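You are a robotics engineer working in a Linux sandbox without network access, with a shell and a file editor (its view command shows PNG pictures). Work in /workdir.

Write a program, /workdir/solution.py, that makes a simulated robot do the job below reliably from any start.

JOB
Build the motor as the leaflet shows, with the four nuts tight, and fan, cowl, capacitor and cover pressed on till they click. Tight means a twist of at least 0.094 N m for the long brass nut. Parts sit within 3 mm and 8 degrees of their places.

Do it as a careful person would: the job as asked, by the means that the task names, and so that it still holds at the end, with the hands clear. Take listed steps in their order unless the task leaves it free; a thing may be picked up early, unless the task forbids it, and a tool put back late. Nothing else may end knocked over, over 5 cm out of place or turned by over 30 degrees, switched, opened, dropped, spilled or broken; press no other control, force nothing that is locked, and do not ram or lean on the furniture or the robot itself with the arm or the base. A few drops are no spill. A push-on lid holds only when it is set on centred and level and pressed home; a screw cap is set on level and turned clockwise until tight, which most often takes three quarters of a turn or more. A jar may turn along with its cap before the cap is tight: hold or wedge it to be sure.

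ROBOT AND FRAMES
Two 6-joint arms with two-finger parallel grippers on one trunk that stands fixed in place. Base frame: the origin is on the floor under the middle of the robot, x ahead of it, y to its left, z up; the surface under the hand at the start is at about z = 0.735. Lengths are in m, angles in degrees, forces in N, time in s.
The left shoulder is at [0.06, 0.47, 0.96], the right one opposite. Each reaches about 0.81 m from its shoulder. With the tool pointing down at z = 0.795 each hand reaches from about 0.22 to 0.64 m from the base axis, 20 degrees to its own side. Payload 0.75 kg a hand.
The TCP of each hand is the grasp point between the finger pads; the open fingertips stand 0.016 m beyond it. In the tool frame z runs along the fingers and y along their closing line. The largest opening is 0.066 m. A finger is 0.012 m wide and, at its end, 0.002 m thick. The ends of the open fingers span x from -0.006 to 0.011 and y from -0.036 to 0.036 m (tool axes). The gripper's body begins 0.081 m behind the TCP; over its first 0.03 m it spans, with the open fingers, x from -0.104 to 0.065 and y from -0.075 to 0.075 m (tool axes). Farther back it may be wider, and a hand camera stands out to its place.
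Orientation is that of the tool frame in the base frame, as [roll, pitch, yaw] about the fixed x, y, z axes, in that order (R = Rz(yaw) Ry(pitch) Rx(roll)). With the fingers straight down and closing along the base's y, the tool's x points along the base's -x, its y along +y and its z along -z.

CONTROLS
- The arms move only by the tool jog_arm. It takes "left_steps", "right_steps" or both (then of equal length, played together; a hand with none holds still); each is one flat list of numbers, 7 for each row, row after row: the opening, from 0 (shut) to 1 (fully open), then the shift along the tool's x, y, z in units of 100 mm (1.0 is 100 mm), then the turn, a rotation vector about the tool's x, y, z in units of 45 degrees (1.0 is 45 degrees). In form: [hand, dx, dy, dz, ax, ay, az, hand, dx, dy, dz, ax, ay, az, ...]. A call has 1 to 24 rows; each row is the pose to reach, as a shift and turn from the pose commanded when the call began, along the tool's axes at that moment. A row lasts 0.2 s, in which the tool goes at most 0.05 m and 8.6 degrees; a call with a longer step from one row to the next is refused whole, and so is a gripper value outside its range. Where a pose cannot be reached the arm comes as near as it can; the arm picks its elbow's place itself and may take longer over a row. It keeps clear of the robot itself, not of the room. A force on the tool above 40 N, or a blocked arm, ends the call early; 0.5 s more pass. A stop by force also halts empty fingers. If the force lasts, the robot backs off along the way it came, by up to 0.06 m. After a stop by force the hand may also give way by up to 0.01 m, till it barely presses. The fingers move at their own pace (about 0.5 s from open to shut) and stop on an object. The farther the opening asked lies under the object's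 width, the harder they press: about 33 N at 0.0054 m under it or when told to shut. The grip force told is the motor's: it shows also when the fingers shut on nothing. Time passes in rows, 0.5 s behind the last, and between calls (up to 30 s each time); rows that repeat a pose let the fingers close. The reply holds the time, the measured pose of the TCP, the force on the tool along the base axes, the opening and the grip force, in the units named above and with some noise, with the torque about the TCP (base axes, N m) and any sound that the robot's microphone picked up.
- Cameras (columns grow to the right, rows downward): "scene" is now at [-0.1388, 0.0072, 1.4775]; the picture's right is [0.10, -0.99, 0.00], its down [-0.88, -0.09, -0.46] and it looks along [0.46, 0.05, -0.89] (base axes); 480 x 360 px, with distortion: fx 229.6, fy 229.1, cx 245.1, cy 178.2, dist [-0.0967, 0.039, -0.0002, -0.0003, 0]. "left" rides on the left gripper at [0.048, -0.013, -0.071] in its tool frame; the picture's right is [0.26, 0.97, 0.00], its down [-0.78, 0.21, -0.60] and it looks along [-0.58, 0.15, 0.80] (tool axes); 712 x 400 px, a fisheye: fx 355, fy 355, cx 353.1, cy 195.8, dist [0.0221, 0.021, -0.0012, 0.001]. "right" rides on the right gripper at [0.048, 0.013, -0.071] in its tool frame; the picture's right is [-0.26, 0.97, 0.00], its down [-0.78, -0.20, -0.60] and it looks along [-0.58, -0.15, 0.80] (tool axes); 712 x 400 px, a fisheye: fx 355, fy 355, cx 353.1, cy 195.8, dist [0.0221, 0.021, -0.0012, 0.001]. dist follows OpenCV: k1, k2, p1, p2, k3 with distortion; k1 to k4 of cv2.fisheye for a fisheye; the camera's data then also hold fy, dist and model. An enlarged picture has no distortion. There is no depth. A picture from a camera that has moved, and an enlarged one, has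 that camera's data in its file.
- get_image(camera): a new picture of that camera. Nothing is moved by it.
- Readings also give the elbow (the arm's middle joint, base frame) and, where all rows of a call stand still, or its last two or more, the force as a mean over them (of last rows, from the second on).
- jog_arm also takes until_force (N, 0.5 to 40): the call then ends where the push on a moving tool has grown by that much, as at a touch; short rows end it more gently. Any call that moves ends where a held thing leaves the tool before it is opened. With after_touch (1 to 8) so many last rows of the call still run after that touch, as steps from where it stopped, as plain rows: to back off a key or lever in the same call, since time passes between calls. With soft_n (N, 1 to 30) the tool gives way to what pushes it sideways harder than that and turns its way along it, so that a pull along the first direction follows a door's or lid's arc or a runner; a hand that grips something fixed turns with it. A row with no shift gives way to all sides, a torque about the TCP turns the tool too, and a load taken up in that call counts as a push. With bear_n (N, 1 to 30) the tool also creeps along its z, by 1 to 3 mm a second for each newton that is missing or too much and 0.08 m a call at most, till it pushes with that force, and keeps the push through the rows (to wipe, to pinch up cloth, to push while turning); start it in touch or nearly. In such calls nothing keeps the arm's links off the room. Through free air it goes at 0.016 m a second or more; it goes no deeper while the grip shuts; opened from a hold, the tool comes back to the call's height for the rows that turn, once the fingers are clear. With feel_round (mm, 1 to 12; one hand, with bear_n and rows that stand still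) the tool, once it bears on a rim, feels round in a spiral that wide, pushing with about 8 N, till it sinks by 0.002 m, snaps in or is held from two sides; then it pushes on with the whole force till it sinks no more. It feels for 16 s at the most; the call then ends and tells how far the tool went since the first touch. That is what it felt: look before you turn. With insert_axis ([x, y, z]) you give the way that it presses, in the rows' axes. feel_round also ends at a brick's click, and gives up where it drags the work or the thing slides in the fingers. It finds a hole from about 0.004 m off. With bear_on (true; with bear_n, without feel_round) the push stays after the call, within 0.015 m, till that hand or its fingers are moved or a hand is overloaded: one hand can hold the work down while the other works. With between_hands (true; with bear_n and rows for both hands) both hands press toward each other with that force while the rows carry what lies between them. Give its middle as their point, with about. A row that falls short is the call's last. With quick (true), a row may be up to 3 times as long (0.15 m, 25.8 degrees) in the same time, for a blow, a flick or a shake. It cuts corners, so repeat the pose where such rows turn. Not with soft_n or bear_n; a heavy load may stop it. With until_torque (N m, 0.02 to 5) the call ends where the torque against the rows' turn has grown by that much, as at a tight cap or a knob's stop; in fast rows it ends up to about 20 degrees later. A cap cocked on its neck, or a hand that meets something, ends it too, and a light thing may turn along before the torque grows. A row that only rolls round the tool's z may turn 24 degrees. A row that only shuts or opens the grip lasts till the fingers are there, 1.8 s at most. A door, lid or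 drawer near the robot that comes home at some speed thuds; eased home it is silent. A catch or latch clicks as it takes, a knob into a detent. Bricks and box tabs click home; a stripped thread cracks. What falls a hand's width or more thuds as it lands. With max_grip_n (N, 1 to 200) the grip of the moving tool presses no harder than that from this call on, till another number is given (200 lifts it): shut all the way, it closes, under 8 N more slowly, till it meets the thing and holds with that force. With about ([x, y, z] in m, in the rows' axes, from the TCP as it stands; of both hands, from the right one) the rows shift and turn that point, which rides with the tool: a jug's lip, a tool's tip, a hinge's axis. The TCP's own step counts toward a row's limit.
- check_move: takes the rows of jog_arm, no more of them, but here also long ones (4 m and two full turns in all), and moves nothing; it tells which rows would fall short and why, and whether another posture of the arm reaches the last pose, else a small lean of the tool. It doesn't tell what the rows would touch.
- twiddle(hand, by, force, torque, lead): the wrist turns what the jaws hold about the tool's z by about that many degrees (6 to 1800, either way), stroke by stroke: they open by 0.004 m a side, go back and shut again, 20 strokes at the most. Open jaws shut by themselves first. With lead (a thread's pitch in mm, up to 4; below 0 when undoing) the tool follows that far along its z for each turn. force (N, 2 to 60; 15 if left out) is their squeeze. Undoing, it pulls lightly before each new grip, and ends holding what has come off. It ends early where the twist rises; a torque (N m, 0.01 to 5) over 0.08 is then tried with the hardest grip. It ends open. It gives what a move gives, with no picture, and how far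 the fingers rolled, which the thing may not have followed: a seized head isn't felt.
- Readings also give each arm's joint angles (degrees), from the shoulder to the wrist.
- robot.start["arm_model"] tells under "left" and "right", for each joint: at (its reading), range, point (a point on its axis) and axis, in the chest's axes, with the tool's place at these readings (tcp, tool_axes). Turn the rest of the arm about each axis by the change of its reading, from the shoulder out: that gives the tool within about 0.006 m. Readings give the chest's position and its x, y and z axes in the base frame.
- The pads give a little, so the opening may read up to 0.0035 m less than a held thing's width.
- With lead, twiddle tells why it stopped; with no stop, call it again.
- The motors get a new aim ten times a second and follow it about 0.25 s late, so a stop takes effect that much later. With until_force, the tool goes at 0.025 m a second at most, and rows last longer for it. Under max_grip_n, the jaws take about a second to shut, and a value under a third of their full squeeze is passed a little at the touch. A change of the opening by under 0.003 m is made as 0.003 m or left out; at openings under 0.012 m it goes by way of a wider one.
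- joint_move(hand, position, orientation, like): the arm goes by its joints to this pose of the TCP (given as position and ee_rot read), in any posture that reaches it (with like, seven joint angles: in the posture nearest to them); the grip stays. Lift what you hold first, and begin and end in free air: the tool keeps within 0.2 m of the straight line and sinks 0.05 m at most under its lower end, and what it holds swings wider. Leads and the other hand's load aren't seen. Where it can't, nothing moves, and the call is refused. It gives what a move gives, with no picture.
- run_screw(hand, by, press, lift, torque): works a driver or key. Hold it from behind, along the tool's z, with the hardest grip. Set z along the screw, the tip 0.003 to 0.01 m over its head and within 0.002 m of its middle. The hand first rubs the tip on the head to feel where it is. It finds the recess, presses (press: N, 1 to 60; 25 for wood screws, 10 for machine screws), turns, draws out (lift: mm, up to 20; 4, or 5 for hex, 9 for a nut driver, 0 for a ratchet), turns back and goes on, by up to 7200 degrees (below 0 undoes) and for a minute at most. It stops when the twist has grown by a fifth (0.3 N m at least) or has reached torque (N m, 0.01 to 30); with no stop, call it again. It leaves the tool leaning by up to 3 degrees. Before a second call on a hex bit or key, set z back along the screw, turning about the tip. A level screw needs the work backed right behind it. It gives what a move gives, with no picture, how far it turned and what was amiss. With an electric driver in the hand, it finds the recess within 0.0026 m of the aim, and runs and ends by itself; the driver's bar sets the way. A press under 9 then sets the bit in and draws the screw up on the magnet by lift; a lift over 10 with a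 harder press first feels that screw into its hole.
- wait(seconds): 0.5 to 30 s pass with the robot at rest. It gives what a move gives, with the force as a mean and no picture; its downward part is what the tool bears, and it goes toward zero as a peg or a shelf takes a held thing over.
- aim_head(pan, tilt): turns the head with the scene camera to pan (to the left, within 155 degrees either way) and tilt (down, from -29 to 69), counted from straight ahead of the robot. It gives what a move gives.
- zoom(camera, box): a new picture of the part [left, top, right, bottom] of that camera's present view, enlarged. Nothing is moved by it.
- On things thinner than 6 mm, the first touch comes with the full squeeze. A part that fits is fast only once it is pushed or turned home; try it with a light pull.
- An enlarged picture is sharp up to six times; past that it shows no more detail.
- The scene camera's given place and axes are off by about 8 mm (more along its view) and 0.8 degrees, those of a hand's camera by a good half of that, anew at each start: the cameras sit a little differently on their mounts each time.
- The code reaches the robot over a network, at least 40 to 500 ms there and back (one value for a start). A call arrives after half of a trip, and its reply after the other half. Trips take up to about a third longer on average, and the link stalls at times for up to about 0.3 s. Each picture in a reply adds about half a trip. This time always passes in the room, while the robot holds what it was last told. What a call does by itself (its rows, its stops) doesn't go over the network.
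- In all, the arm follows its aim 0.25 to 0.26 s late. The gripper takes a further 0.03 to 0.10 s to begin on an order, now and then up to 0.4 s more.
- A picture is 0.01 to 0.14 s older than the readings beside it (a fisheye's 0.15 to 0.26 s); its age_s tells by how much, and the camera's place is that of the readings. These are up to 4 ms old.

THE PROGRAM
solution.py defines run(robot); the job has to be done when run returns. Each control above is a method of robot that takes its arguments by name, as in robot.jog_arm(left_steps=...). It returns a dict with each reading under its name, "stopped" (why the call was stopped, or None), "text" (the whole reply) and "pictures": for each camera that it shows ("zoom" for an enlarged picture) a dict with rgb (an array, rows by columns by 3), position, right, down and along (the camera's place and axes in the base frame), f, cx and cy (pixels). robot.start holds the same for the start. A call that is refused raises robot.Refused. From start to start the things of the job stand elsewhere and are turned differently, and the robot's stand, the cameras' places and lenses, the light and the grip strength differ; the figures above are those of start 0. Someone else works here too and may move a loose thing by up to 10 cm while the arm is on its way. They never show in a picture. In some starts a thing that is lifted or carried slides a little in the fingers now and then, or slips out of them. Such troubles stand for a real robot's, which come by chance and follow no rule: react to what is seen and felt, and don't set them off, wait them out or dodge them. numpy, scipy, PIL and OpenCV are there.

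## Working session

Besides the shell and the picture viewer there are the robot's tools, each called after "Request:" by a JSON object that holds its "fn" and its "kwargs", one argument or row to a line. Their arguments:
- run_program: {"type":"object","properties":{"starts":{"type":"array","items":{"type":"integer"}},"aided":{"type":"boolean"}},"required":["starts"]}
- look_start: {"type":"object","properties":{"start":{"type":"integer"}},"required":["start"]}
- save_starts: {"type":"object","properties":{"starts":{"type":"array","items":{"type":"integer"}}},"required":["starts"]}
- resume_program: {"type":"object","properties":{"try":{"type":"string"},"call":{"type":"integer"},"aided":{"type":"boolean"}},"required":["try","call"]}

Start 0 reads:
time_s: 0.0
left_position: [0.2707, 0.1034, 1.0645]
left_ee_rot: [178.9, -0.7, 179.8]
left_contact_force: [0.6, -0.3, -0.2]
left_ft_torque: [0.03, -0.01, -0.02]
left_gripper_width: 0.066
left_finger_force: 0.1
left_joint angles: [60.1, 13.6, 0.0, 71.3, 0.1, 96.4, 59.9]
left_elbow: [0.1239, 0.359, 1.2382]
right_position: [0.3166, -0.1597, 1.0868]
right_ee_rot: [-179.3, -0.7, -179.8]
right_contact_force: [0.4, -1.0, -0.1]
right_ft_torque: [-0.04, -0.03, 0.0]
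right_gripper_width: 0.066
right_finger_force: 0.0
right_joint angles: [50.4, 9.7, 0.0, 72.4, 0.1, 98.9, 50.1]
right_elbow: [0.1299, -0.3859, 1.246]
chest position: [-0.0, 0.0001, 0.96]
chest axes: [[1.0, 0.0, 0.0], [0.0, 1.0, 0.0], [0.0, 0.0, 1.0]]
head pan, tilt: [6.0, 62.5]
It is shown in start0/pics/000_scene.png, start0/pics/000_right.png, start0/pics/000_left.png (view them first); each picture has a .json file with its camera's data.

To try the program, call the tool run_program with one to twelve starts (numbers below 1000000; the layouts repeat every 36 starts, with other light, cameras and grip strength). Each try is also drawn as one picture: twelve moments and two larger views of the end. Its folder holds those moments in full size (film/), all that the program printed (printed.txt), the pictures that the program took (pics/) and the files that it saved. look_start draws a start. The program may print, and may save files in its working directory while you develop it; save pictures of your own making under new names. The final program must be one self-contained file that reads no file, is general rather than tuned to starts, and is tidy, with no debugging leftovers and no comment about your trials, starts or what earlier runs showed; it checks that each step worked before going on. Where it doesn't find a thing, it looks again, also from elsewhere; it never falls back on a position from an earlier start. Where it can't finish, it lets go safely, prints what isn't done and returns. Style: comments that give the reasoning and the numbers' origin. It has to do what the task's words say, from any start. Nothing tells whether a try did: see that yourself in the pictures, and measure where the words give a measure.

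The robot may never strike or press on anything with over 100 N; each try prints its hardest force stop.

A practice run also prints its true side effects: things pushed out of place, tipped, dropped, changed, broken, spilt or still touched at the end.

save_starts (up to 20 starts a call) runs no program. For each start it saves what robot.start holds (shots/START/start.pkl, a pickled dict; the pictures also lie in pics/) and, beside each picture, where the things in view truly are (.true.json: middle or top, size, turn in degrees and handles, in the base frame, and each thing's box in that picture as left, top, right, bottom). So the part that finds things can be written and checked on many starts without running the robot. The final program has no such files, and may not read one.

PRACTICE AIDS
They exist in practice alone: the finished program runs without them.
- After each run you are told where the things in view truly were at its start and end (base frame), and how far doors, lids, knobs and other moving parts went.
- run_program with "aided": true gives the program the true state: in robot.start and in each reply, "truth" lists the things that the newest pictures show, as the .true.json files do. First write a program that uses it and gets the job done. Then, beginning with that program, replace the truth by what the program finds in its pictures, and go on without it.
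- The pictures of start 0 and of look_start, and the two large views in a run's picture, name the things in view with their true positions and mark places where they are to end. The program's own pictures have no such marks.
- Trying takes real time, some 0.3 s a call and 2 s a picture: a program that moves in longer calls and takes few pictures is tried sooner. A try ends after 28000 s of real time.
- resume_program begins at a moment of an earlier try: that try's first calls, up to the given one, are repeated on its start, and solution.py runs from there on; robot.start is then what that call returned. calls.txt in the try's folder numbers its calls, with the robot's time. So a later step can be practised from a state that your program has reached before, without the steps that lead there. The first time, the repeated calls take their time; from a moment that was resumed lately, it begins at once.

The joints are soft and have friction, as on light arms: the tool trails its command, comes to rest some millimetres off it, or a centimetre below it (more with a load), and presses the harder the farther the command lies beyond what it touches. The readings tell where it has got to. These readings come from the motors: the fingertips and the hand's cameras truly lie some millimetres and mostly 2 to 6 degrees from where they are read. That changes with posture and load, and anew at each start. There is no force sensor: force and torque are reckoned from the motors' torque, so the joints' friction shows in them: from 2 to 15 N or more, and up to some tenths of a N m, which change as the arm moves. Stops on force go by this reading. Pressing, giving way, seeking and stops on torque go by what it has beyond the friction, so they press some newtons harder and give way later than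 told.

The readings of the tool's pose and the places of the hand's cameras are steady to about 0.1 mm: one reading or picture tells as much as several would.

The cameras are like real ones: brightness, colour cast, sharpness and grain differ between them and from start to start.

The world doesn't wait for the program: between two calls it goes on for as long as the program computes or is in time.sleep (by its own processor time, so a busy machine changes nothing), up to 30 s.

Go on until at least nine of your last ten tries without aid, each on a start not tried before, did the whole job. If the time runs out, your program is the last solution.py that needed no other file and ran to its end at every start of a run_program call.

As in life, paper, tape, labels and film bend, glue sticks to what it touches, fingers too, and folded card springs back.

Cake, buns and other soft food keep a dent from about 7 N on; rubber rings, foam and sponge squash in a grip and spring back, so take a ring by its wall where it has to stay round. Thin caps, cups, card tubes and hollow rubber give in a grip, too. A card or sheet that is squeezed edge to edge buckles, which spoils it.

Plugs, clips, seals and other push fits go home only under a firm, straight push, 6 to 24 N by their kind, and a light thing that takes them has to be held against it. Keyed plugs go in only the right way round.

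```bash
cd /workdir; ls -laR . | head -100; nproc; free -g; python3 -c "import sys, cv2, numpy, scipy; print(sys.version, cv2.__version__, numpy.__version__, scipy.__version__)"
```

```text
.:
total 16
drwxr-xr-x  4 agent agent 4096 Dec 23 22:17 .
drwxr-xr-x 22 root  root  4096 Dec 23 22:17 ..
drwxr-xr-x  2 agent agent 4096 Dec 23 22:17 pics
drwxr-xr-x  3 agent agent 4096 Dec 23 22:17 start0

./pics:
total 8
drwxr-xr-x 2 agent agent 4096 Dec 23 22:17 .
drwxr-xr-x 4 agent agent 4096 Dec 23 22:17 ..

./start0:
total 12
drwxr-xr-x 3 agent agent 4096 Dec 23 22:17 .
drwxr-xr-x 4 agent agent 4096 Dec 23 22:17 ..
drwxr-xr-x 2 agent agent 4096 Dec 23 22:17 pics

./start0/pics:
total 1012
drwxr-xr-x 2 agent agent   4096 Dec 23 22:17 .
drwxr-xr-x 3 agent agent   4096 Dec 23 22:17 ..
-rw-r--r-- 1 agent agent    272 Jan  1  1970 000_left.json
-rw-r--r-- 1 agent agent 375987 Jan  1  1970 000_left.png
-rw-r--r-- 1 agent agent    274 Jan  1  1970 000_right.json
-rw-r--r-- 1 agent agent 369572 Jan  1  1970 000_right.png
-rw-r--r-- 1 agent agent    277 Jan  1  1970 000_scene.json
-rw-r--r-- 1 agent agent 262376 Jan  1  1970 000_scene.png
2
               total        used        free      shared  buff/cache   available
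Mem:               3           0           3           0           0           3
Swap:              0           0           0
3.13.15 (main, Aug  5 2026, 12:25:43) [GCC 15.3.0] 4.12.0 2.3.5 1.16.1
```

View /workdir/start0/pics/000_scene.png

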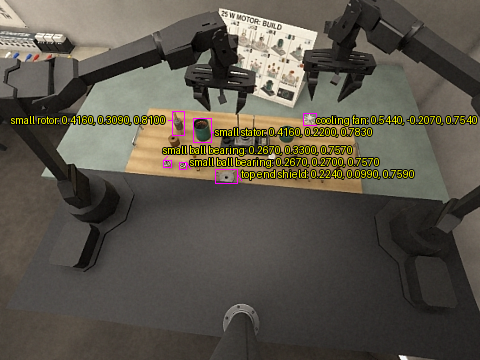

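View /workdir/start0/pics/000_right.png

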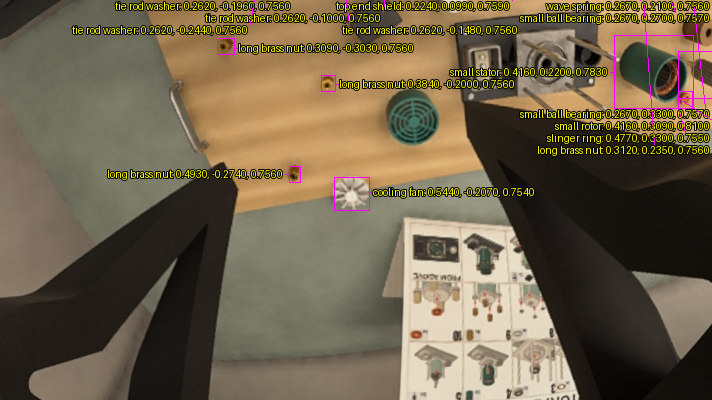

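View /workdir/start0/pics/000_left.png

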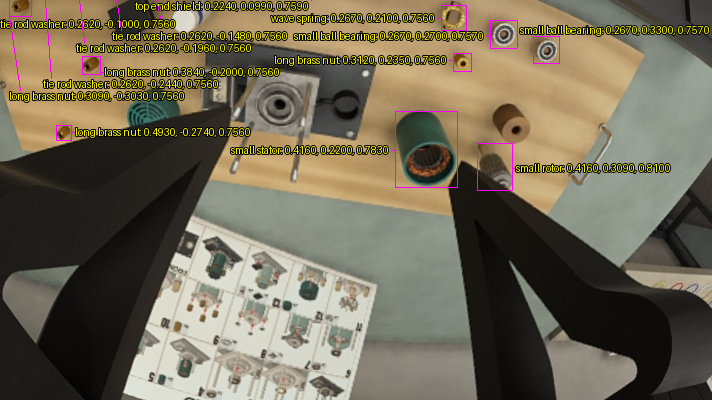

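Request:
{"fn": "save_starts", "kwargs": {
  "starts": [0,1,2,3,4,5,6,7,8,9,10,11,12,13,14,15,16,17,18,19]
}}

```text
shots/0: start.pkl, pics/000_scene.true.json, pics/000_right.true.json, pics/000_left.true.json
shots/1: start.pkl, pics/000_scene.true.json, pics/000_right.true.json, pics/000_left.true.json
shots/2: start.pkl, pics/000_scene.true.json, pics/000_right.true.json, pics/000_left.true.json
shots/3: start.pkl, pics/000_scene.true.json, pics/000_right.true.json, pics/000_left.true.json
shots/4: start.pkl, pics/000_scene.true.json, pics/000_right.true.json, pics/000_left.true.json
shots/5: start.pkl, pics/000_scene.true.json, pics/000_right.true.json, pics/000_left.true.json
shots/6: start.pkl, pics/000_scene.true.json, pics/000_right.true.json, pics/000_left.true.json
shots/7: start.pkl, pics/000_scene.true.json, pics/000_right.true.json, pics/000_left.true.json
shots/8: start.pkl, pics/000_scene.true.json, pics/000_right.true.json, pics/000_left.true.json
shots/9: start.pkl, pics/000_scene.true.json, pics/000_right.true.json, pics/000_left.true.json
shots/10: start.pkl, pics/000_scene.true.json, pics/000_right.true.json, pics/000_left.true.json
shots/11: start.pkl, pics/000_scene.true.json, pics/000_right.true.json, pics/000_left.true.json
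shots/12: start.pkl, pics/000_scene.true.json, pics/000_right.true.json, pics/000_left.true.json
shots/13: start.pkl, pics/000_scene.true.json, pics/000_right.true.json, pics/000_left.true.json
shots/14: start.pkl, pics/000_scene.true.json, pics/000_right.true.json, pics/000_left.true.json
shots/15: start.pkl, pics/000_scene.true.json, pics/000_right.true.json, pics/000_left.true.json
shots/16: start.pkl, pics/000_scene.true.json, pics/000_right.true.json, pics/000_left.true.json
shots/17: start.pkl, pics/000_scene.true.json, pics/000_right.true.json, pics/000_left.true.json
shots/18: start.pkl, pics/000_scene.true.json, pics/000_right.true.json, pics/000_left.true.json
shots/19: start.pkl, pics/000_scene.true.json, pics/000_right.true.json, pics/000_left.true.json
```

```bash
cd /workdir; cat start0/pics/*.json; echo; ls -R shots | head -40
```

```text
{"position": [0.2233, 0.0894, 1.1369], "right": [-0.2533, 0.9672, 0.0223], "down": [0.7829, 0.1914, 0.5919], "along": [0.5682, 0.1674, -0.8057], "f": 355.0, "cx": 353.1, "cy": 195.8, "fy": 355.0, "dist": [0.0221, 0.021, -0.0012, 0.001], "model": "fisheye", "age_s": 0.211}{"position": [0.2695, -0.1458, 1.1579], "right": [0.2514, 0.9677, -0.0153], "down": [0.784, -0.1943, 0.5897], "along": [0.5677, -0.1601, -0.8075], "f": 355.0, "cx": 353.1, "cy": 195.8, "fy": 355.0, "dist": [0.0221, 0.021, -0.0012, 0.001], "model": "fisheye", "age_s": 0.233}{"position": [-0.1388, 0.0072, 1.4775], "right": [0.1048, -0.9945, 0.0], "down": [-0.8818, -0.093, -0.4623], "along": [0.4597, 0.0485, -0.8867], "f": 229.6, "cx": 245.1, "cy": 178.2, "fy": 229.1, "dist": [-0.0967, 0.039, -0.0002, -0.0003, 0], "model": "radial", "age_s": 0.026}
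shots:
0
1
10
11
12
13
14
15
16
17
18
19
2
3
4
5
6
7
8
9

shots/0:
pics
start.pkl

shots/0/pics:
000_left.json
000_left.png
000_left.true.json
000_right.json
000_right.png
000_right.true.json
000_scene.json
000_scene.png
000_scene.true.json

shots/1:
pics
start.pkl
```

```bash
cd /workdir; for c in scene left right; do echo $c; cat shots/0/pics/000_$c.true.json; echo; done; python3 -c "
import pickle
s=pickle.load(open('shots/0/start.pkl','rb'))
for k,v in s.items():
    if k=='pictures':
        for c,p in v.items(): print(c,{a:(b if a!='rgb' else b.shape) for a,b in p.items()})
    else: print(k,':',v)
"
```

```text
scene
{"time_s": 0.0, "things": [{"name": "wave spring", "centre": [0.267, 0.21, 0.756], "size": [0.026, 0.026, 0.002], "yaw": -90.0, "tilt": 0, "foot_top_z": [0.755, 0.757]}, {"name": "small ball bearing", "centre": [0.267, 0.27, 0.757], "size": [0.026, 0.026, 0.008], "yaw": -90.0, "tilt": 0, "foot_top_z": [0.753, 0.761], "box": [179, 162, 186, 169]}, {"name": "small ball bearing", "centre": [0.267, 0.33, 0.757], "size": [0.026, 0.026, 0.008], "yaw": -90.0, "tilt": 0, "foot_top_z": [0.753, 0.761], "box": [163, 160, 171, 167]}, {"name": "small stator", "centre": [0.416, 0.22, 0.783], "size": [0.06, 0.06, 0.072], "yaw": 41.0, "tilt": 0, "foot_top_z": [0.747, 0.819], "box": [193, 118, 211, 142]}, {"name": "small rotor", "centre": [0.416, 0.309, 0.81], "size": [0.031, 0.031, 0.127], "yaw": 132.0, "tilt": 0, "foot_top_z": [0.747, 0.874], "box": [172, 111, 184, 135]}, {"name": "top end shield", "centre": [0.224, 0.099, 0.759], "size": [0.072, 0.072, 0.024], "yaw": -162.0, "tilt": 0, "foot_top_z": [0.747, 0.771], "box": [215, 169, 237, 183]}, {"name": "tie rod washer", "centre": [0.262, -0.1, 0.756], "size": [0.015, 0.015, 0.002], "yaw": -90.0, "tilt": 0, "foot_top_z":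 [0.755, 0.757]}, {"name": "tie rod washer", "centre": [0.262, -0.148, 0.756], "size": [0.015, 0.015, 0.002], "yaw": -90.0, "tilt": 0, "foot_top_z": [0.755, 0.757]}, {"name": "tie rod washer", "centre": [0.262, -0.196, 0.756], "size": [0.015, 0.015, 0.002], "yaw": -90.0, "tilt": 0, "foot_top_z": [0.755, 0.757]}, {"name": "tie rod washer", "centre": [0.262, -0.244, 0.756], "size": [0.015, 0.015, 0.002], "yaw": -90.0, "tilt": 0, "foot_top_z": [0.755, 0.757]}, {"name": "slinger ring", "centre": [0.477, 0.33, 0.755], "size": [0.02, 0.02, 0.005], "yaw": -90.0, "tilt": 0, "foot_top_z": [0.753, 0.758]}, {"name": "long brass nut", "centre": [0.312, 0.235, 0.756], "size": [0.013, 0.015, 0.018], "yaw": -49.0, "tilt": 0, "foot_top_z": [0.747, 0.765]}, {"name": "long brass nut", "centre": [0.384, -0.2, 0.756], "size": [0.013, 0.015, 0.018], "yaw": 6.0, "tilt": 0, "foot_top_z": [0.747, 0.765]}, {"name": "long brass nut", "centre": [0.493, -0.274, 0.756], "size": [0.013, 0.015, 0.018], "yaw": 135.0, "tilt": 0, "foot_top_z": [0.747, 0.765]}, {"name": "long brass nut", "centre": [0.309, -0.303, 0.756], "size": [0.013, 0.015, 0.018], "yaw": 55.0, "tilt": 0, "foot_top_z": [0.747, 0.765]}, {"name": "cooling fan", "centre": [0.544, -0.207, 0.754], "size": [0.05, 0.05, 0.014], "yaw": -161.0, "tilt": 0, "foot_top_z": [0.747, 0.761], "box": [303, 113, 316, 125]}]}
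left
{"time_s": 0.0, "things": [{"name": "wave spring", "centre": [0.267, 0.21, 0.756], "size": [0.026, 0.026, 0.002], "yaw": -90.0, "tilt": 0, "foot_top_z": [0.755, 0.757], "box": [441, 5, 466, 30]}, {"name": "small ball bearing", "centre": [0.267, 0.27, 0.757], "size": [0.026, 0.026, 0.008], "yaw": -90.0, "tilt": 0, "foot_top_z": [0.753, 0.761], "box": [490, 20, 517, 48]}, {"name": "small ball bearing", "centre": [0.267, 0.33, 0.757], "size": [0.026, 0.026, 0.008], "yaw": -90.0, "tilt": 0, "foot_top_z": [0.753, 0.761], "box": [533, 36, 559, 63]}, {"name": "small stator", "centre": [0.416, 0.22, 0.783], "size": [0.06, 0.06, 0.072], "yaw": 41.0, "tilt": 0, "foot_top_z": [0.747, 0.819], "box": [395, 111, 457, 187]}, {"name": "small rotor", "centre": [0.416, 0.309, 0.81], "size": [0.031, 0.031, 0.127], "yaw": 132.0, "tilt": 0, "foot_top_z": [0.747, 0.874], "box": [477, 143, 512, 190]}, {"name": "top end shield", "centre": [0.224, 0.099, 0.759], "size": [0.072, 0.072, 0.024], "yaw": -162.0, "tilt": 0, "foot_top_z": [0.747, 0.771], "box": [315, -89, 401, -10]}, {"name": "tie rod washer", "centre": [0.262, -0.1, 0.756], "size": [0.015, 0.015, 0.002], "yaw": -90.0, "tilt": 0, "foot_top_z": [0.755, 0.757], "box": [151, -46, 170, -27]}, {"name": "tie rod washer", "centre": [0.262, -0.148, 0.756], "size": [0.015, 0.015, 0.002], "yaw": -90.0, "tilt": 0, "foot_top_z": [0.755, 0.757], "box": [112, -47, 130, -28]}, {"name": "tie rod washer", "centre": [0.262, -0.196, 0.756], "size": [0.015, 0.015, 0.002], "yaw": -90.0, "tilt": 0, "foot_top_z": [0.755, 0.757], "box": [76, -47, 93, -27]}, {"name": "tie rod washer", "centre": [0.262, -0.244, 0.756], "size": [0.015, 0.015, 0.002], "yaw": -90.0, "tilt": 0, "foot_top_z": [0.755, 0.757], "box": [43, -45, 60, -25]}, {"name": "slinger ring",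 "centre": [0.477, 0.33, 0.755], "size": [0.02, 0.02, 0.005], "yaw": -90.0, "tilt": 0, "foot_top_z": [0.753, 0.758]}, {"name": "long brass nut", "centre": [0.312, 0.235, 0.756], "size": [0.013, 0.015, 0.018], "yaw": -49.0, "tilt": 0, "foot_top_z": [0.747, 0.765], "box": [453, 53, 471, 71]}, {"name": "long brass nut", "centre": [0.384, -0.2, 0.756], "size": [0.013, 0.015, 0.018], "yaw": 6.0, "tilt": 0, "foot_top_z": [0.747, 0.765], "box": [82, 56, 100, 74]}, {"name": "long brass nut", "centre": [0.493, -0.274, 0.756], "size": [0.013, 0.015, 0.018], "yaw": 135.0, "tilt": 0, "foot_top_z": [0.747, 0.765], "box": [56, 125, 71, 140]}, {"name": "long brass nut", "centre": [0.309, -0.303, 0.756], "size": [0.013, 0.015, 0.018], "yaw": 55.0, "tilt": 0, "foot_top_z": [0.747, 0.765], "box": [9, -5, 31, 16]}, {"name": "cooling fan", "centre": [0.544, -0.207, 0.754], "size": [0.05, 0.05, 0.014], "yaw": -161.0, "tilt": 0, "foot_top_z": [0.747, 0.761]}]}
right
{"time_s": 0.0, "things": [{"name": "wave spring", "centre": [0.267, 0.21, 0.756], "size": [0.026, 0.026, 0.002], "yaw": -90.0, "tilt": 0, "foot_top_z": [0.755, 0.757], "box": [628, -63, 653, -33]}, {"name": "small ball bearing", "centre": [0.267, 0.27, 0.757], "size": [0.026, 0.026, 0.008], "yaw": -90.0, "tilt": 0, "foot_top_z": [0.753, 0.761], "box": [660, -63, 690, -29]}, {"name": "small ball bearing", "centre": [0.267, 0.33, 0.757], "size": [0.026, 0.026, 0.008], "yaw": -90.0, "tilt": 0, "foot_top_z": [0.753, 0.761], "box": [690, -60, 720, -25]}, {"name": "small stator", "centre": [0.416, 0.22, 0.783], "size": [0.06, 0.06, 0.072], "yaw": 41.0, "tilt": 0, "foot_top_z": [0.747, 0.819], "box": [614, 35, 693, 108]}, {"name": "small rotor", "centre": [0.416, 0.309, 0.81], "size": [0.031, 0.031, 0.127], "yaw": 132.0, "tilt": 0, "foot_top_z":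 [0.747, 0.874], "box": [678, 51, 750, 98]}, {"name": "top end shield", "centre": [0.224, 0.099, 0.759], "size": [0.072, 0.072, 0.024], "yaw": -162.0, "tilt": 0, "foot_top_z": [0.747, 0.771], "box": [516, -142, 612, -35]}, {"name": "tie rod washer", "centre": [0.262, -0.1, 0.756], "size": [0.015, 0.015, 0.002], "yaw": -90.0, "tilt": 0, "foot_top_z": [0.755, 0.757], "box": [387, -48, 403, -33]}, {"name": "tie rod washer", "centre": [0.262, -0.148, 0.756], "size": [0.015, 0.015, 0.002], "yaw": -90.0, "tilt": 0, "foot_top_z": [0.755, 0.757], "box": [342, -39, 357, -25]}, {"name": "tie rod washer", "centre": [0.262, -0.196, 0.756], "size": [0.015, 0.015, 0.002], "yaw": -90.0, "tilt": 0, "foot_top_z": [0.755, 0.757], "box": [297, -28, 312, -14]}, {"name": "tie rod washer", "centre": [0.262, -0.244, 0.756], "size": [0.015, 0.015, 0.002], "yaw": -90.0, "tilt": 0, "foot_top_z": [0.755, 0.757], "box": [254, -17, 269, -2]}, {"name": "slinger ring", "centre": [0.477, 0.33, 0.755], "size": [0.02, 0.02, 0.005], "yaw": -90.0, "tilt": 0, "foot_top_z": [0.753, 0.758], "box": [678, 91, 692, 108]}, {"name": "long brass nut", "centre": [0.312, 0.235, 0.756], "size": [0.013, 0.015, 0.018], "yaw": -49.0, "tilt": 0, "foot_top_z": [0.747, 0.765], "box": [643, -23, 666, -2]}, {"name": "long brass nut", "centre": [0.384, -0.2, 0.756], "size": [0.013, 0.015, 0.018], "yaw": 6.0, "tilt": 0, "foot_top_z": [0.747, 0.765], "box": [321, 75, 335, 91]}, {"name": "long brass nut", "centre": [0.493, -0.274, 0.756], "size": [0.013, 0.015, 0.018], "yaw": 135.0, "tilt": 0, "foot_top_z": [0.747, 0.765], "box": [289, 166, 300, 182]}, {"name": "long brass nut", "centre": [0.309, -0.303, 0.756], "size": [0.013, 0.015, 0.018], "yaw": 55.0, "tilt": 0, "foot_top_z": [0.747, 0.765], "box": [217, 38, 234, 54]}, {"name":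 "cooling fan", "centre": [0.544, -0.207, 0.754], "size": [0.05, 0.05, 0.014], "yaw": -161.0, "tilt": 0, "foot_top_z": [0.747, 0.761], "box": [334, 177, 369, 210]}]}
stopped : None
text : time_s: 0.0
left_position: [0.2707, 0.1034, 1.0645]
left_ee_rot: [178.9, -0.7, 179.8]
left_contact_force: [0.6, -0.3, -0.2]
left_ft_torque: [0.03, -0.01, -0.02]
left_gripper_width: 0.066
left_finger_force: 0.1
left_joint angles: [60.1, 13.6, 0.0, 71.3, 0.1, 96.4, 59.9]
left_elbow: [0.1239, 0.359, 1.2382]
right_position: [0.3166, -0.1597, 1.0868]
right_ee_rot: [-179.3, -0.7, -179.8]
right_contact_force: [0.4, -1.0, -0.1]
right_ft_torque: [-0.04, -0.03, 0.0]
right_gripper_width: 0.066
right_finger_force: 0.0
right_joint angles: [50.4, 9.7, 0.0, 72.4, 0.1, 98.9, 50.1]
right_elbow: [0.1299, -0.3859, 1.246]
chest position: [-0.0, 0.0001, 0.96]
chest axes: [[1.0, 0.0, 0.0], [0.0, 1.0, 0.0], [0.0, 0.0, 1.0]]
head pan, tilt: [6.0, 62.5]
time_s : 0.0
left_position : [0.2707, 0.1034, 1.0645]
left_ee_rot : [178.9, -0.7, 179.8]
left_contact_force : [0.6, -0.3, -0.2]
left_ft_torque : [0.03, -0.01, -0.02]
left_gripper_width : 0.066
left_finger_force : 0.1
left_joint angles : [60.1, 13.6, 0.0, 71.3, 0.1, 96.4, 59.9]
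left_elbow : [0.1239, 0.359, 1.2382]
right_position : [0.3166, -0.1597, 1.0868]
right_ee_rot : [-179.3, -0.7, -179.8]
right_contact_force : [0.4, -1.0, -0.1]
right_ft_torque : [-0.04, -0.03, 0.0]
right_gripper_width : 0.066
right_finger_force : 0.0
right_joint angles : [50.4, 9.7, 0.0, 72.4, 0.1, 98.9, 50.1]
right_elbow : [0.1299, -0.3859, 1.246]
chest position : [-0.0, 0.0001, 0.96]
chest axes : [[1.0, 0.0, 0.0], [0.0, 1.0, 0.0], [0.0, 0.0, 1.0]]
head pan, tilt : [6.0, 62.5]
scene {'position': array([-0.1388,  0.0072,  1.4775]), 'right': array([ 0.1048, -0.9945,  0.    ]), 'down': array([-0.8818, -0.093 , -0.4623]), 'along': array([ 0.4597,  0.0485, -0.8867]), 'f': 229.6, 'cx': 245.1, 'cy': 178.2, 'fy': 229.1, 'dist': array([-0.0967,  0.039 , -0.0002, -0.0003,  0.    ]), 'model': 'radial', 'age_s': 0.026, 'rgb': (360, 480, 3)}
right {'position': array([ 0.2695, -0.1458,  1.1579]), 'right': array([ 0.2514,  0.9677, -0.0153]), 'down': array([ 0.784 , -0.1943,  0.5897]), 'along': array([ 0.5677, -0.1601, -0.8075]), 'f': 355.0, 'cx': 353.1, 'cy': 195.8, 'fy': 355.0, 'dist': array([ 0.0221,  0.021 , -0.0012,  0.001 ]), 'model': 'fisheye', 'age_s': 0.233, 'rgb': (400, 712, 3)}
left {'position': array([0.2233, 0.0894, 1.1369]), 'right': array([-0.2533,  0.9672,  0.0223]), 'down': array([0.7829, 0.1914, 0.5919]), 'along': array([ 0.5682,  0.1674, -0.8057]), 'f': 355.0, 'cx': 353.1, 'cy': 195.8, 'fy': 355.0, 'dist': array([ 0.0221,  0.021 , -0.0012,  0.001 ]), 'model': 'fisheye', 'age_s': 0.211, 'rgb': (400, 712, 3)}
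arm_model : {'left': {'at': [60.12, 13.62, 0.0, 71.3, 0.06, 96.42, 59.88], 'range': [[-175.0, 175.0], [-104.0, 70.0], [0.0, 0.0], [2.0, 178.0], [-175.0, 175.0], [-105.0, 126.0], [-175.0, 175.0]], 'point': [[0.06, 0.47, -0.048], [0.06, 0.47, 0.0], [0.06, 0.47, 0.0], [0.124, 0.3586, 0.2775], [0.2233, 0.1858, 0.2952], [0.2729, 0.0995, 0.3041], [0.2716, 0.1015, 0.1994]], 'axis': [[0.0, 0.0, -1.0], [0.867, 0.4982, 0.0], [0.0, 0.0, 0.0], [0.867, 0.4982, 0.0], [-0.4963, 0.8636, -0.0885], [0.8671, 0.4981, -0.0011], [0.0126, -0.0198, 0.9997]], 'slides': [False, False, False, False, False, False, False], 'tcp': [0.2705, 0.1034, 0.1044], 'tool_axes': [[-0.9999, 0.0034, 0.0118], [0.0036, 0.9998, 0.0197], [-0.0118, 0.0198, -0.9997]]}, 'right': {'at': [50.37, 9.71, 0.0, 72.42, 0.15, 98.94, 50.11], 'range': [[-175.0, 175.0], [-104.0, 70.0], [0.0, 0.0], [2.0, 178.0], [-175.0, 175.0], [-105.0, 126.0], [-175.0, 175.0]], 'point': [[0.06, -0.47, -0.0481], [0.06, -0.47, 0.0], [0.06, -0.47, 0.0], [0.1297, -0.3858, 0.2857], [0.2561, -0.2332, 0.3131], [0.3192, -0.1569, 0.3268], [0.3178, -0.1583, 0.222]], 'axis': [[0.0, 0.0, 1.0], [-0.7702, 0.6378, 0.0], [0.0, 0.0, 0.0], [-0.7702, 0.6378, 0.0], [0.6318, 0.7629, 0.137], [-0.7704, 0.6375, 0.0026], [-0.0138, -0.0126, -0.9998]], 'slides': [False, False, False, False, False, False, False], 'tcp': [0.3166, -0.1595, 0.127], 'tool_axes': [[-0.9999, -0.004, 0.013], [-0.0042, 0.9999, -0.0126], [-0.013, -0.0126, -0.9998]]}}
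```

Request:
{"fn": "look_start", "kwargs": {
  "start": 1
}}

```text
time_s: 0.0
left_position: [0.2988, 0.1909, 1.0936]
left_ee_rot: [179.2, -0.8, 179.9]
left_contact_force: [-0.3, 0.3, 0.1]
left_ft_torque: [-0.01, 0.01, -0.03]
left_gripper_width: 0.0659
left_finger_force: 0.0
left_joint angles: [49.4, 2.7, 0.0, 80.4, 0.1, 98.1, 49.3]
left_elbow: [0.108, 0.414, 1.257]
right_position: [0.3464, -0.0643, 1.0324]
right_ee_rot: [-178.9, -0.9, -179.5]
right_contact_force: [-0.3, -1.0, 0.1]
right_ft_torque: [0.01, 0.01, 0.0]
right_gripper_width: 0.0659
right_finger_force: 0.1
right_joint angles: [54.7, 30.8, 0.0, 50.6, 0.1, 100.0, 54.2]
right_elbow: [0.1781, -0.303, 1.1871]
chest position: [-0.0001, -0.0, 0.9599]
chest axes: [[1.0, 0.0, 0.0], [0.0, 1.0, 0.0], [0.0, 0.0, 1.0]]
head pan, tilt: [7.3, 48.8]
pictures: runs/002_start1/pics/000_scene.png, runs/002_start1/pics/000_right.png, runs/002_start1/pics/000_left.png
```

View /workdir/runs/002_start1/pics/000_scene.png

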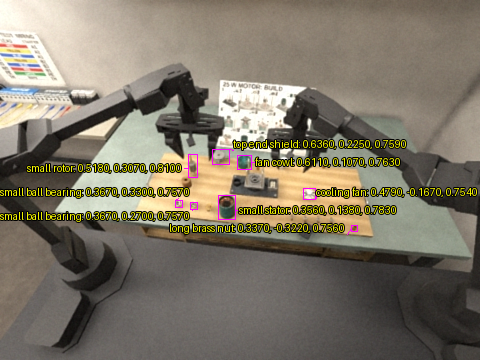

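```bash
cd /workdir; mkdir -p tmp; python3 -c "
import pickle, cv2, numpy as np
ims=[]
for i in range(20):
    s=pickle.load(open(f'shots/{i}/start.pkl','rb'))
    im=s['pictures']['scene']['rgb'][:,:,::-1].copy()
    cv2.putText(im,str(i),(5,25),0,0.8,(0,255,255),2)
    ims.append(im)
for k in range(2):
    g=np.vstack([np.hstack(ims[k*9+r*3:k*9+r*3+3]) for r in range(3)])
    cv2.imwrite(f'tmp/scenes{k}.png',g)
"
```

```text
(no output)
```

View /workdir/tmp/scenes0.png

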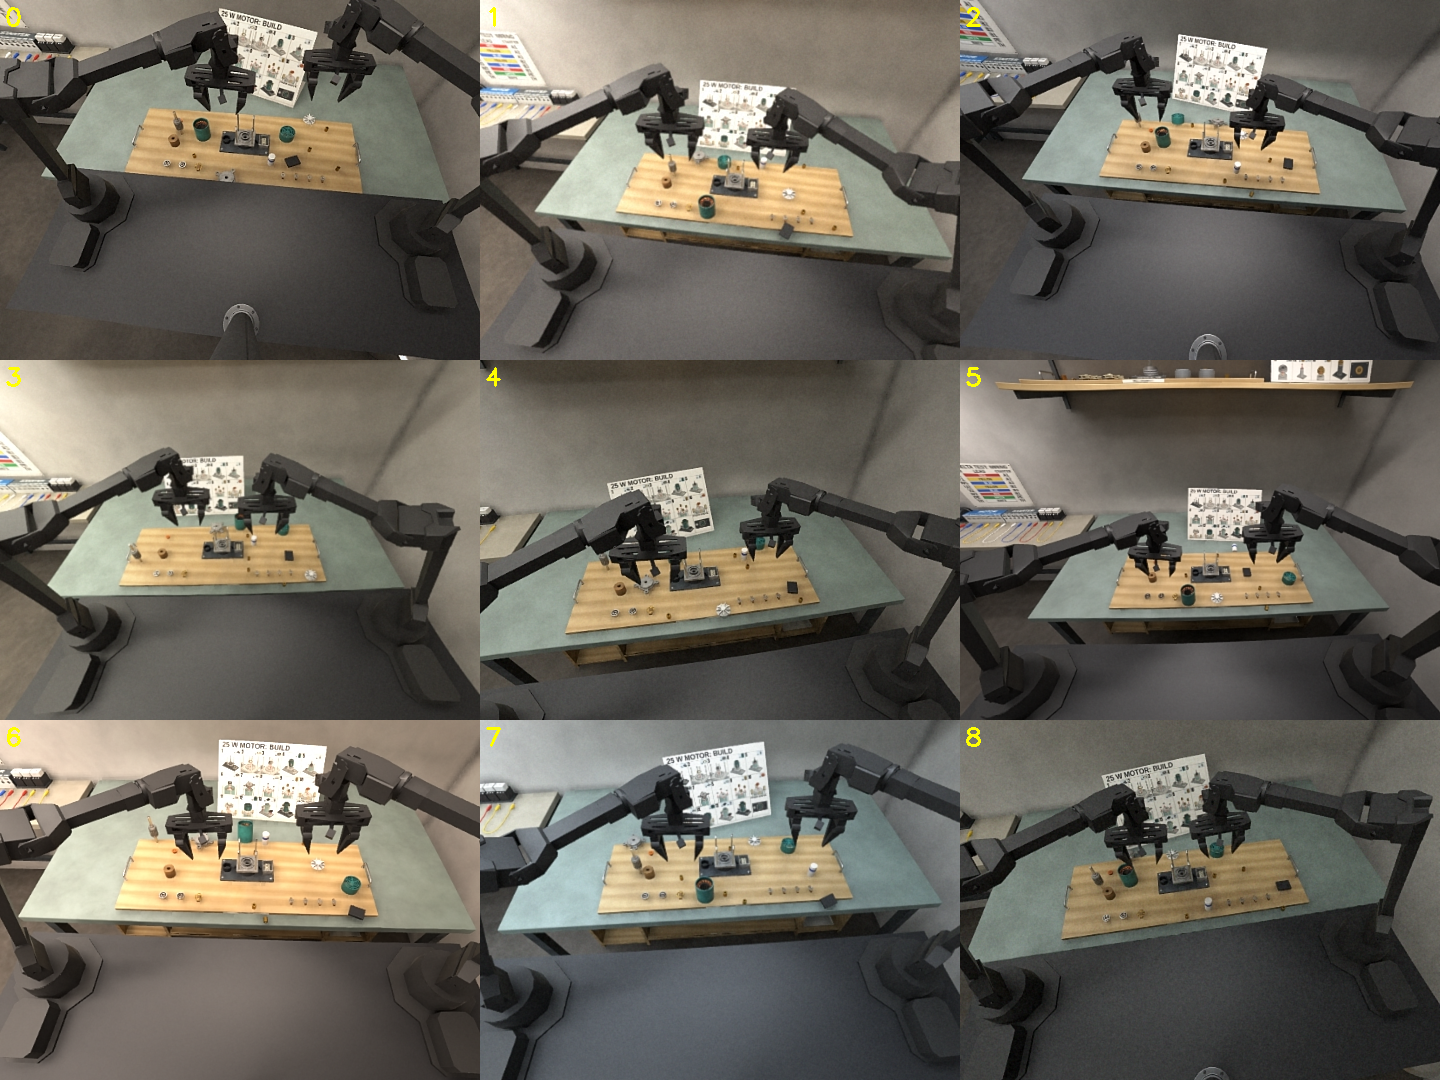

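```bash
cd /workdir; cat > lib0.py <<'EOF'
import numpy as np, cv2
from scipy.spatial.transform import Rotation as Rot
def rpy(a): return Rot.from_euler('xyz', a, degrees=True).as_matrix()
DOWN=np.diag([-1.,1,-1])
def Rz(d): return Rot.from_euler('z',d,degrees=True).as_matrix()
def Ry(d): return Rot.from_euler('y',d,degrees=True).as_matrix()
def Rx(d): return Rot.from_euler('x',d,degrees=True).as_matrix()
class Arm:
    def __init__(s,robot,side):
        s.r=robot; s.side=side
        s.p=np.array(robot.start[side+'_position']); s.R=rpy(robot.start[side+'_ee_rot']); s.g=1.0
    def rows(s,p,R,g=None,n=None,step=0.04):
        g=s.g if g is None else g
        d=s.R.T@(np.array(p)-s.p); rv=Rot.from_matrix(s.R.T@R).as_rotvec(degrees=True)
        n=n or int(max(1,np.ceil(np.linalg.norm(d)/step),np.ceil(np.linalg.norm(rv)/8)))
        out=[]
        for i in range(1,n+1):
            out+= [g,*(d*i/n*10),*(rv*i/n/45)]
        return [float(x) for x in out]
    def go(s,p,R=None,g=None,**k):
        R=s.R if R is None else R
        rep=s.r.jog_arm(**{s.side+'_steps':s.rows(p,R,g,k.pop('n',None),k.pop('step',0.04))},**k)
        s.p=np.array(p,float); s.R=R
        if g is not None: s.g=g
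        return rep
EOF
cat lib0.py > solution.py; cat >> solution.py <<'EOF'
def save(rep,cam,name):
    cv2.imwrite(name+'.png',rep['pictures'][cam]['rgb'][:,:,::-1])
def run(robot):
    L=Arm(robot,'left'); R=Arm(robot,'right')
    rep=L.go([0.3,0.42,1.05],DOWN); print(rep['text'], list(rep['pictures']))
    rep=R.go([0.3,-0.42,1.05],DOWN); print(rep['text'])
    rep=robot.aim_head(pan=0,tilt=45); print(rep['text'], list(rep['pictures']))
    rep=robot.get_image(camera='scene'); print(rep['text'])
    rep=robot.zoom(camera='scene',box=[190,80,310,170]); print(rep['text'], {k:v for k,v in rep['pictures']['zoom'].items() if k!='rgb'}, rep['pictures']['zoom']['rgb'].shape)
    rep=robot.zoom(camera='scene',box=[200,150,280,210]); print(rep['text'], rep['pictures']['zoom']['rgb'].shape)
    rep=R.go([0.5,-0.05,1.05],Ry(-15)@DOWN); print(rep['text'])
    rep=robot.get_image(camera='right')
    for b in ([200,100,500,400],[200,100,350,250],[350,100,500,250],[200,250,350,400],[350,250,500,400]):
        rep=robot.zoom(camera='right',box=b); print(rep['text'], {k:v for k,v in rep['pictures']['zoom'].items() if k!='rgb'}, rep['pictures']['zoom']['rgb'].shape)
EOF
```

```text
(no output)
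```

Request:
{"fn": "run_program", "kwargs": {
  "starts": [6],
  "aided": true
}}

```text
start 6: the program ran to its end; ended at 11 s after 13 calls; force stops 0; side effects: none; picture: runs/003_start6/film.png
truly, at the start (base frame, m): wave spring middle [0.367, 0.16, 0.756], turned -90.0 degrees; small ball bearing middle [0.367, 0.22, 0.757], turned -90.0 degrees; small ball bearing middle [0.367, 0.28, 0.757], turned -90.0 degrees; small stator middle [0.665, 0.012, 0.779], turned 87.0 degrees; small rotor middle [0.63, 0.361, 0.81], turned -176.0 degrees; top end shield middle [0.632, 0.18, 0.759], turned -56.0 degrees; tie rod washer middle [0.362, -0.15, 0.756], turned -90.0 degrees; tie rod washer middle [0.362, -0.198, 0.756], turned -90.0 degrees; tie rod washer middle [0.362, -0.246, 0.756], turned -90.0 degrees; tie rod washer middle [0.362, -0.294, 0.756], turned -90.0 degrees; slinger ring middle [0.577, 0.28, 0.755], turned -90.0 degrees; long brass nut middle [0.335, -0.026, 0.756], turned 38.0 degrees; long brass nut middle [0.294, -0.064, 0.741], turned 132.0 degrees; long brass nut middle [0.636, -0.219, 0.756], turned 172.0 degrees; cooling fan middle [0.531, -0.262, 0.754], turned -110.0 degrees; fan cowl middle [0.427, -0.362, 0.763], turned -68.0 degrees
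truly, at the end (base frame, m): wave spring middle [0.367, 0.16, 0.756], turned -90.0 degrees; small ball bearing middle [0.367, 0.22, 0.757], turned -90.0 degrees; small ball bearing middle [0.367, 0.28, 0.757], turned -90.0 degrees; small stator middle [0.665, 0.012, 0.779], turned 87.0 degrees; small rotor middle [0.63, 0.361, 0.81], turned -176.0 degrees; top end shield middle [0.632, 0.18, 0.759], turned -56.0 degrees; tie rod washer middle [0.362, -0.15, 0.756], turned -90.0 degrees; tie rod washer middle [0.362, -0.198, 0.756], turned -90.0 degrees; tie rod washer middle [0.362, -0.246, 0.756], turned -90.0 degrees; tie rod washer middle [0.362, -0.294, 0.756], turned -90.0 degrees; slinger ring middle [0.577, 0.28, 0.755], turned -90.0 degrees; long brass nut middle [0.335, -0.026, 0.756], turned 38.0 degrees; long brass nut middle [0.575, -0.029, 0.756], turned -64.0 degrees; long brass nut middle [0.294, -0.064, 0.741], turned 132.0 degrees; long brass nut middle [0.636, -0.219, 0.756], turned 172.0 degrees; cooling fan middle [0.531, -0.262, 0.754], turned -110.0 degrees
_s': 0.042} (358, 480, 3)
5.94 times; it has an f, cx and cy of its own (358, 480, 3)
time_s: 9.6
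left_position: [0.2983, 0.4184, 1.0494]
left_ee_rot: [-179.4, 0.1, -179.9]
left_contact_force: [2.1, -0.3, 1.0]
left_ft_torque: [0.02, 0.02, 0.0]
left_gripper_width: 0.066
left_finger_force: 0.0
left_joint angles: [11.7, -21.9, 0.0, 114.0, 0.6, 87.7, 11.7]
left_elbow: [0.0052, 0.4809, 1.261]
right_position: [0.4799, -0.0892, 1.0488]
right_ee_rot: [180.0, 12.9, 179.7]
right_contact_force: [-2.4, -2.3, -0.3]
right_ft_torque: [0.04, -0.01, 0.02]
right_gripper_width: 0.066
right_finger_force: 0.1
right_joint angles: [45.4, 48.8, 0.0, 15.3, -9.6, 106.7, 42.2]
right_elbow: [0.2462, -0.2811, 1.1129]
right hand out of reach, approached as far as the arm can: row 10 (row 10: the arm is stretched; short by 0.008 m and 0.0 degrees)
right joints allow a turn about the tool's z of: [130.0, -210.0]
chest position: [-0.0001, 0.0001, 0.9601]
chest axes: [[1.0, 0.0, 0.0], [0.0, 1.0, 0.0], [0.0, 0.0, 1.0]]
head pan, tilt: [0.1, 44.9]
2.00 times; it has an f, cx and cy of its own {'position': array([ 0.4173, -0.076 ,  1.1073]), 'right': array([0.2546, 0.9654, 0.0561]), 'down': array([ 0.6212, -0.2078,  0.7556]), 'along': array([ 0.7411, -0.1575, -0.6526]), 'f': 710.2, 'cx': 364.1, 'cy': 217.2, 'age_s': 0.224} (712, 712, 3)
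4.36 times; it has an f, cx and cy of its own {'position': array([ 0.4173, -0.0759,  1.1073]), 'right': array([0.2546, 0.9654, 0.0562]), 'down': array([ 0.6211, -0.2078,  0.7557]), 'along': array([ 0.7412, -0.1575, -0.6525]), 'f': 1548.7, 'cx': 725.7, 'cy': 456.9, 'age_s': 0.217} (712, 712, 3)
4.39 times; it has an f, cx and cy of its own {'position': array([ 0.4172, -0.0759,  1.1073]), 'right': array([0.2546, 0.9654, 0.0563]), 'down': array([ 0.6211, -0.2078,  0.7557]), 'along': array([ 0.7413, -0.1574, -0.6525]), 'f': 1559.4, 'cx': 13.8, 'cy': 456.5, 'age_s': 0.207} (712, 712, 3)
3.78 times; it has an f, cx and cy of its own {'position': array([ 0.4172, -0.0759,  1.1073]), 'right': array([0.2545, 0.9654, 0.0563]), 'down': array([ 0.621 , -0.2079,  0.7558]), 'along': array([ 0.7413, -0.1573, -0.6524]), 'f': 1342.6, 'cx': 706.2, 'cy': -206.5, 'age_s': 0.23} (712, 712, 3)
3.81 times; it has an f, cx and cy of its own {'position': array([ 0.4172, -0.0759,  1.1073]), 'right': array([0.2545, 0.9654, 0.0564]), 'down': array([ 0.621 , -0.2079,  0.7558]), 'along': array([ 0.7414, -0.1573, -0.6524]), 'f': 1351.7, 'cx': 31.5, 'cy': -207.9, 'age_s': 0.21} (712, 712, 3)
```

```bash
cd /workdir; ls -R runs/003_start6; cat runs/003_start6/calls.txt; head -c 5000 runs/003_start6/printed.txt
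```

```text
runs/003_start6:
calls.txt
film
film.png
pics
printed.txt
solution.py

runs/003_start6/film:
00_0s.png
01_0s.png
02_6s.png
03_6s.png
04_6s.png
05_6s.png
06_6s.png
07_11s.png
08_11s.png
09_11s.png
10_11s.png
11_11s.png

runs/003_start6/pics:
000_left.json
000_left.png
000_right.json
000_right.png
000_scene.json
000_scene.png
005_scene.json
005_scene.png
006_zoom.json
006_zoom.png
007_zoom.json
007_zoom.png
009_right.json
009_right.png
010_zoom.json
010_zoom.png
011_zoom.json
011_zoom.png
012_zoom.json
012_zoom.png
013_zoom.json
013_zoom.png
014_zoom.json
014_zoom.png
1 2.4 s jog_arm
2 4.5 s jog_arm
3 5.8 s aim_head
4 6.0 s get_image
5 6.3 s zoom
6 6.5 s zoom
7 9.6 s jog_arm
8 9.7 s get_image
9 10.0 s zoom
10 10.3 s zoom
11 10.6 s zoom
12 10.8 s zoom
13 11.1 s zoom
time_s: 2.4
left_position: [0.2995, 0.418, 1.05]
left_ee_rot: [-179.4, 0.2, -179.7]
left_contact_force: [3.0, -0.6, 1.3]
left_ft_torque: [-0.02, -0.05, 0.03]
left_gripper_width: 0.066
left_finger_force: 0.1
left_joint angles: [11.8, -21.7, 0.0, 113.9, 0.5, 87.6, 12.0]
left_elbow: [0.0052, 0.4809, 1.261]
right_position: [0.3091, -0.1727, 1.056]
right_ee_rot: [-179.3, -0.6, -179.8]
right_contact_force: [1.3, 1.4, 0.3]
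right_ft_torque: [0.02, 0.03, 0.01]
right_gripper_width: 0.066
right_finger_force: 0.1
right_joint angles: [50.0, 6.1, 0.0, 83.1, 0.0, 91.7, 49.8]
right_elbow: [0.1191, -0.3999, 1.2521]
left joints allow a turn about the tool's z of: [180.0, -160.0]
chest position: [-0.0001, 0.0001, 0.9601]
chest axes: [[1.0, 0.0, 0.0], [0.0, 1.0, 0.0], [0.0, 0.0, 1.0]]
head pan, tilt: [1.1, 55.4] []
time_s: 4.5
left_position: [0.299, 0.4182, 1.0499]
left_ee_rot: [-179.4, 0.1, -179.9]
left_contact_force: [2.6, -1.0, 1.0]
left_ft_torque: [0.03, -0.01, 0.04]
left_gripper_width: 0.066
left_finger_force: 0.1
left_joint angles: [11.7, -21.8, 0.0, 113.9, 0.6, 87.7, 11.8]
left_elbow: [0.0052, 0.4809, 1.261]
right_position: [0.3029, -0.4148, 1.051]
right_ee_rot: [179.5, -0.1, -179.9]
right_contact_force: [2.8, 1.3, 1.2]
right_ft_torque: [0.03, -0.02, -0.03]
right_gripper_width: 0.066
right_finger_force: 0.1
right_joint angles: [12.4, -20.8, 0.0, 112.9, 0.5, 87.9, 12.2]
right_elbow: [0.0102, -0.4808, 1.2619]
right joints allow a turn about the tool's z of: [160.0, -180.0]
chest position: [-0.0001, 0.0001, 0.9601]
chest axes: [[1.0, 0.0, 0.0], [0.0, 1.0, 0.0], [0.0, 0.0, 1.0]]
head pan, tilt: [1.1, 55.4]
time_s: 5.8
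left_position: [0.2986, 0.4181, 1.0496]
left_ee_rot: [-179.4, 0.1, -179.9]
left_contact_force: [1.8, -0.9, 0.8]
left_ft_torque: [-0.01, -0.06, -0.01]
left_gripper_width: 0.066
left_finger_force: 0.1
left_joint angles: [11.7, -21.8, 0.0, 114.0, 0.6, 87.7, 11.8]
left_elbow: [0.0052, 0.4809, 1.261]
right_position: [0.3025, -0.415, 1.0506]
right_ee_rot: [179.5, -0.2, -179.7]
right_contact_force: [2.4, 1.6, 0.9]
right_ft_torque: [-0.02, -0.02, -0.03]
right_gripper_width: 0.066
right_finger_force: 0.1
right_joint angles: [12.4, -20.8, 0.0, 113.0, 0.6, 87.9, 12.0]
right_elbow: [0.0102, -0.4808, 1.2619]
chest position: [-0.0001, 0.0001, 0.9601]
chest axes: [[1.0, 0.0, 0.0], [0.0, 1.0, 0.0], [0.0, 0.0, 1.0]]
head pan, tilt: [0.1, 44.9] []
taken
3.90 times; it has an f, cx and cy of its own {'position': array([-1.1820e-01,  1.0000e-04,  1.5018e+00]), 'right': array([ 0.0015, -1.    ,  0.    ]), 'down': array([-0.7061, -0.0011, -0.7081]), 'along': array([ 0.7081,  0.0011, -0.7061]), 'f': 1043.1, 'cx': 220.2, 'cy': 390.4, 'age_s': 0.042} (358, 480, 3)
5.94 times; it has an f, cx and cy of its own (358, 480, 3)
time_s: 9.6
left_position: [0.2983, 0.4184, 1.0494]
left_ee_rot: [-179.4, 0.1, -179.9]
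left_contact_force: [2.1, -0.3, 1.0]
left_ft_torque: [0.02, 0.02, 0.0]
left_gripper_width: 0.066
left_finger_force: 0.0
left_joint angles: [11.7, -21.9, 0.0, 114.0, 0.6, 87.7, 11.7]
left_elbow: [0.0052, 0.4809, 1.261]
right_position: [0.4799, -0.0892, 1.0488]
right_ee_rot: [180.0, 12.9, 179.7]
right_contact_force: [-2.4, -2.3, -0.3]
right_ft_torque: [0.04, -0.01, 0.02]
right_gripper_width: 0.066
right_finger_force: 0.1
right_joint angles: [45.4, 48.8, 0.0, 15.3, -9.6, 106.7, 42.2]
right_elbow: [0.2462, -0.2811, 1.1129]
right hand out of reach, approached as far as the arm can: row 10 (row 10: the arm is stretched; short by 0.008 m and 0.0 degrees)
right joints allow a turn about the tool's z of: [130.0, -210.0]
chest position: [-0.0001, 0.0001, 0.9601]
chest axes: [[1.0, 0.0, 0.0], [0.0, 1.0, 0.0], [0.0, 0.0, 1.0]]
head pan, tilt: [0.1, 44.9]
2.00 times; it has an f, cx and cy of its own {'position': array([ 0.4173, -0.076 ,  1.1073]), 'right': array([0.2546, 0.9654, 0.0561]), 'down': array([ 0.6212, -0.2078,  0.7556]), 'along': array([ 0.7411, -0.1575, -0.6526]), 'f': 710.2, 'cx': 364.1, 'cy': 217.2, 'age_s': 0.224} (712, 712, 3)
4.36 times; it has an f, cx and cy of its own {'position': array([ 0.4173, -0.0759,  1.1073]), 'right': array([0.2546, 0.9654, 0.0562]), 'down': array([ 0.6211, -0.2078,  0.7557]), 'along': array([ 0.7412, -0.1575, -0.6525]), 'f': 1548.7, 'cx': 725.7, 'cy': 456.9, 'age_s': 0.217} (712, 712, 3)
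4.39 times; it has an f, cx and cy of its own {'position': array([ 0.4172, -0.0759,  1.1073]), 'right': array([0.2546, 0.9654, 0.0563]), 'down': array([ 0.6211, -0.2078,  0.7557]), 'along': array([ 0.7413, -0.1574, -0.6525]), 'f': 1559.4, 'cx': 13.8, 'cy': 456.5, 'age_s': 0.207} (712, 712, 3)
3.78 times; it has an f, cx and cy of its own {'position': array([ 0.4172, -0.0759,  1.1073]), 'right': array([0.2545, 0.9654, 0.0563]), 'down': array([ 0.621 , -0.2079,  0.7558]), 'along': array([ 0.7413, -0.1573, -0.6524]), 'f': 1342.6, 'cx': 706.2, 'cy': -206.5, 'age_s': 0.23} (712, 712, 3)
3.81 times; it has an f, cx and cy of its own {'position': array([ 0.4172, -0.0759,  1.1073]), 'right': array([0.2545, 0.9654, 0.0564])
```

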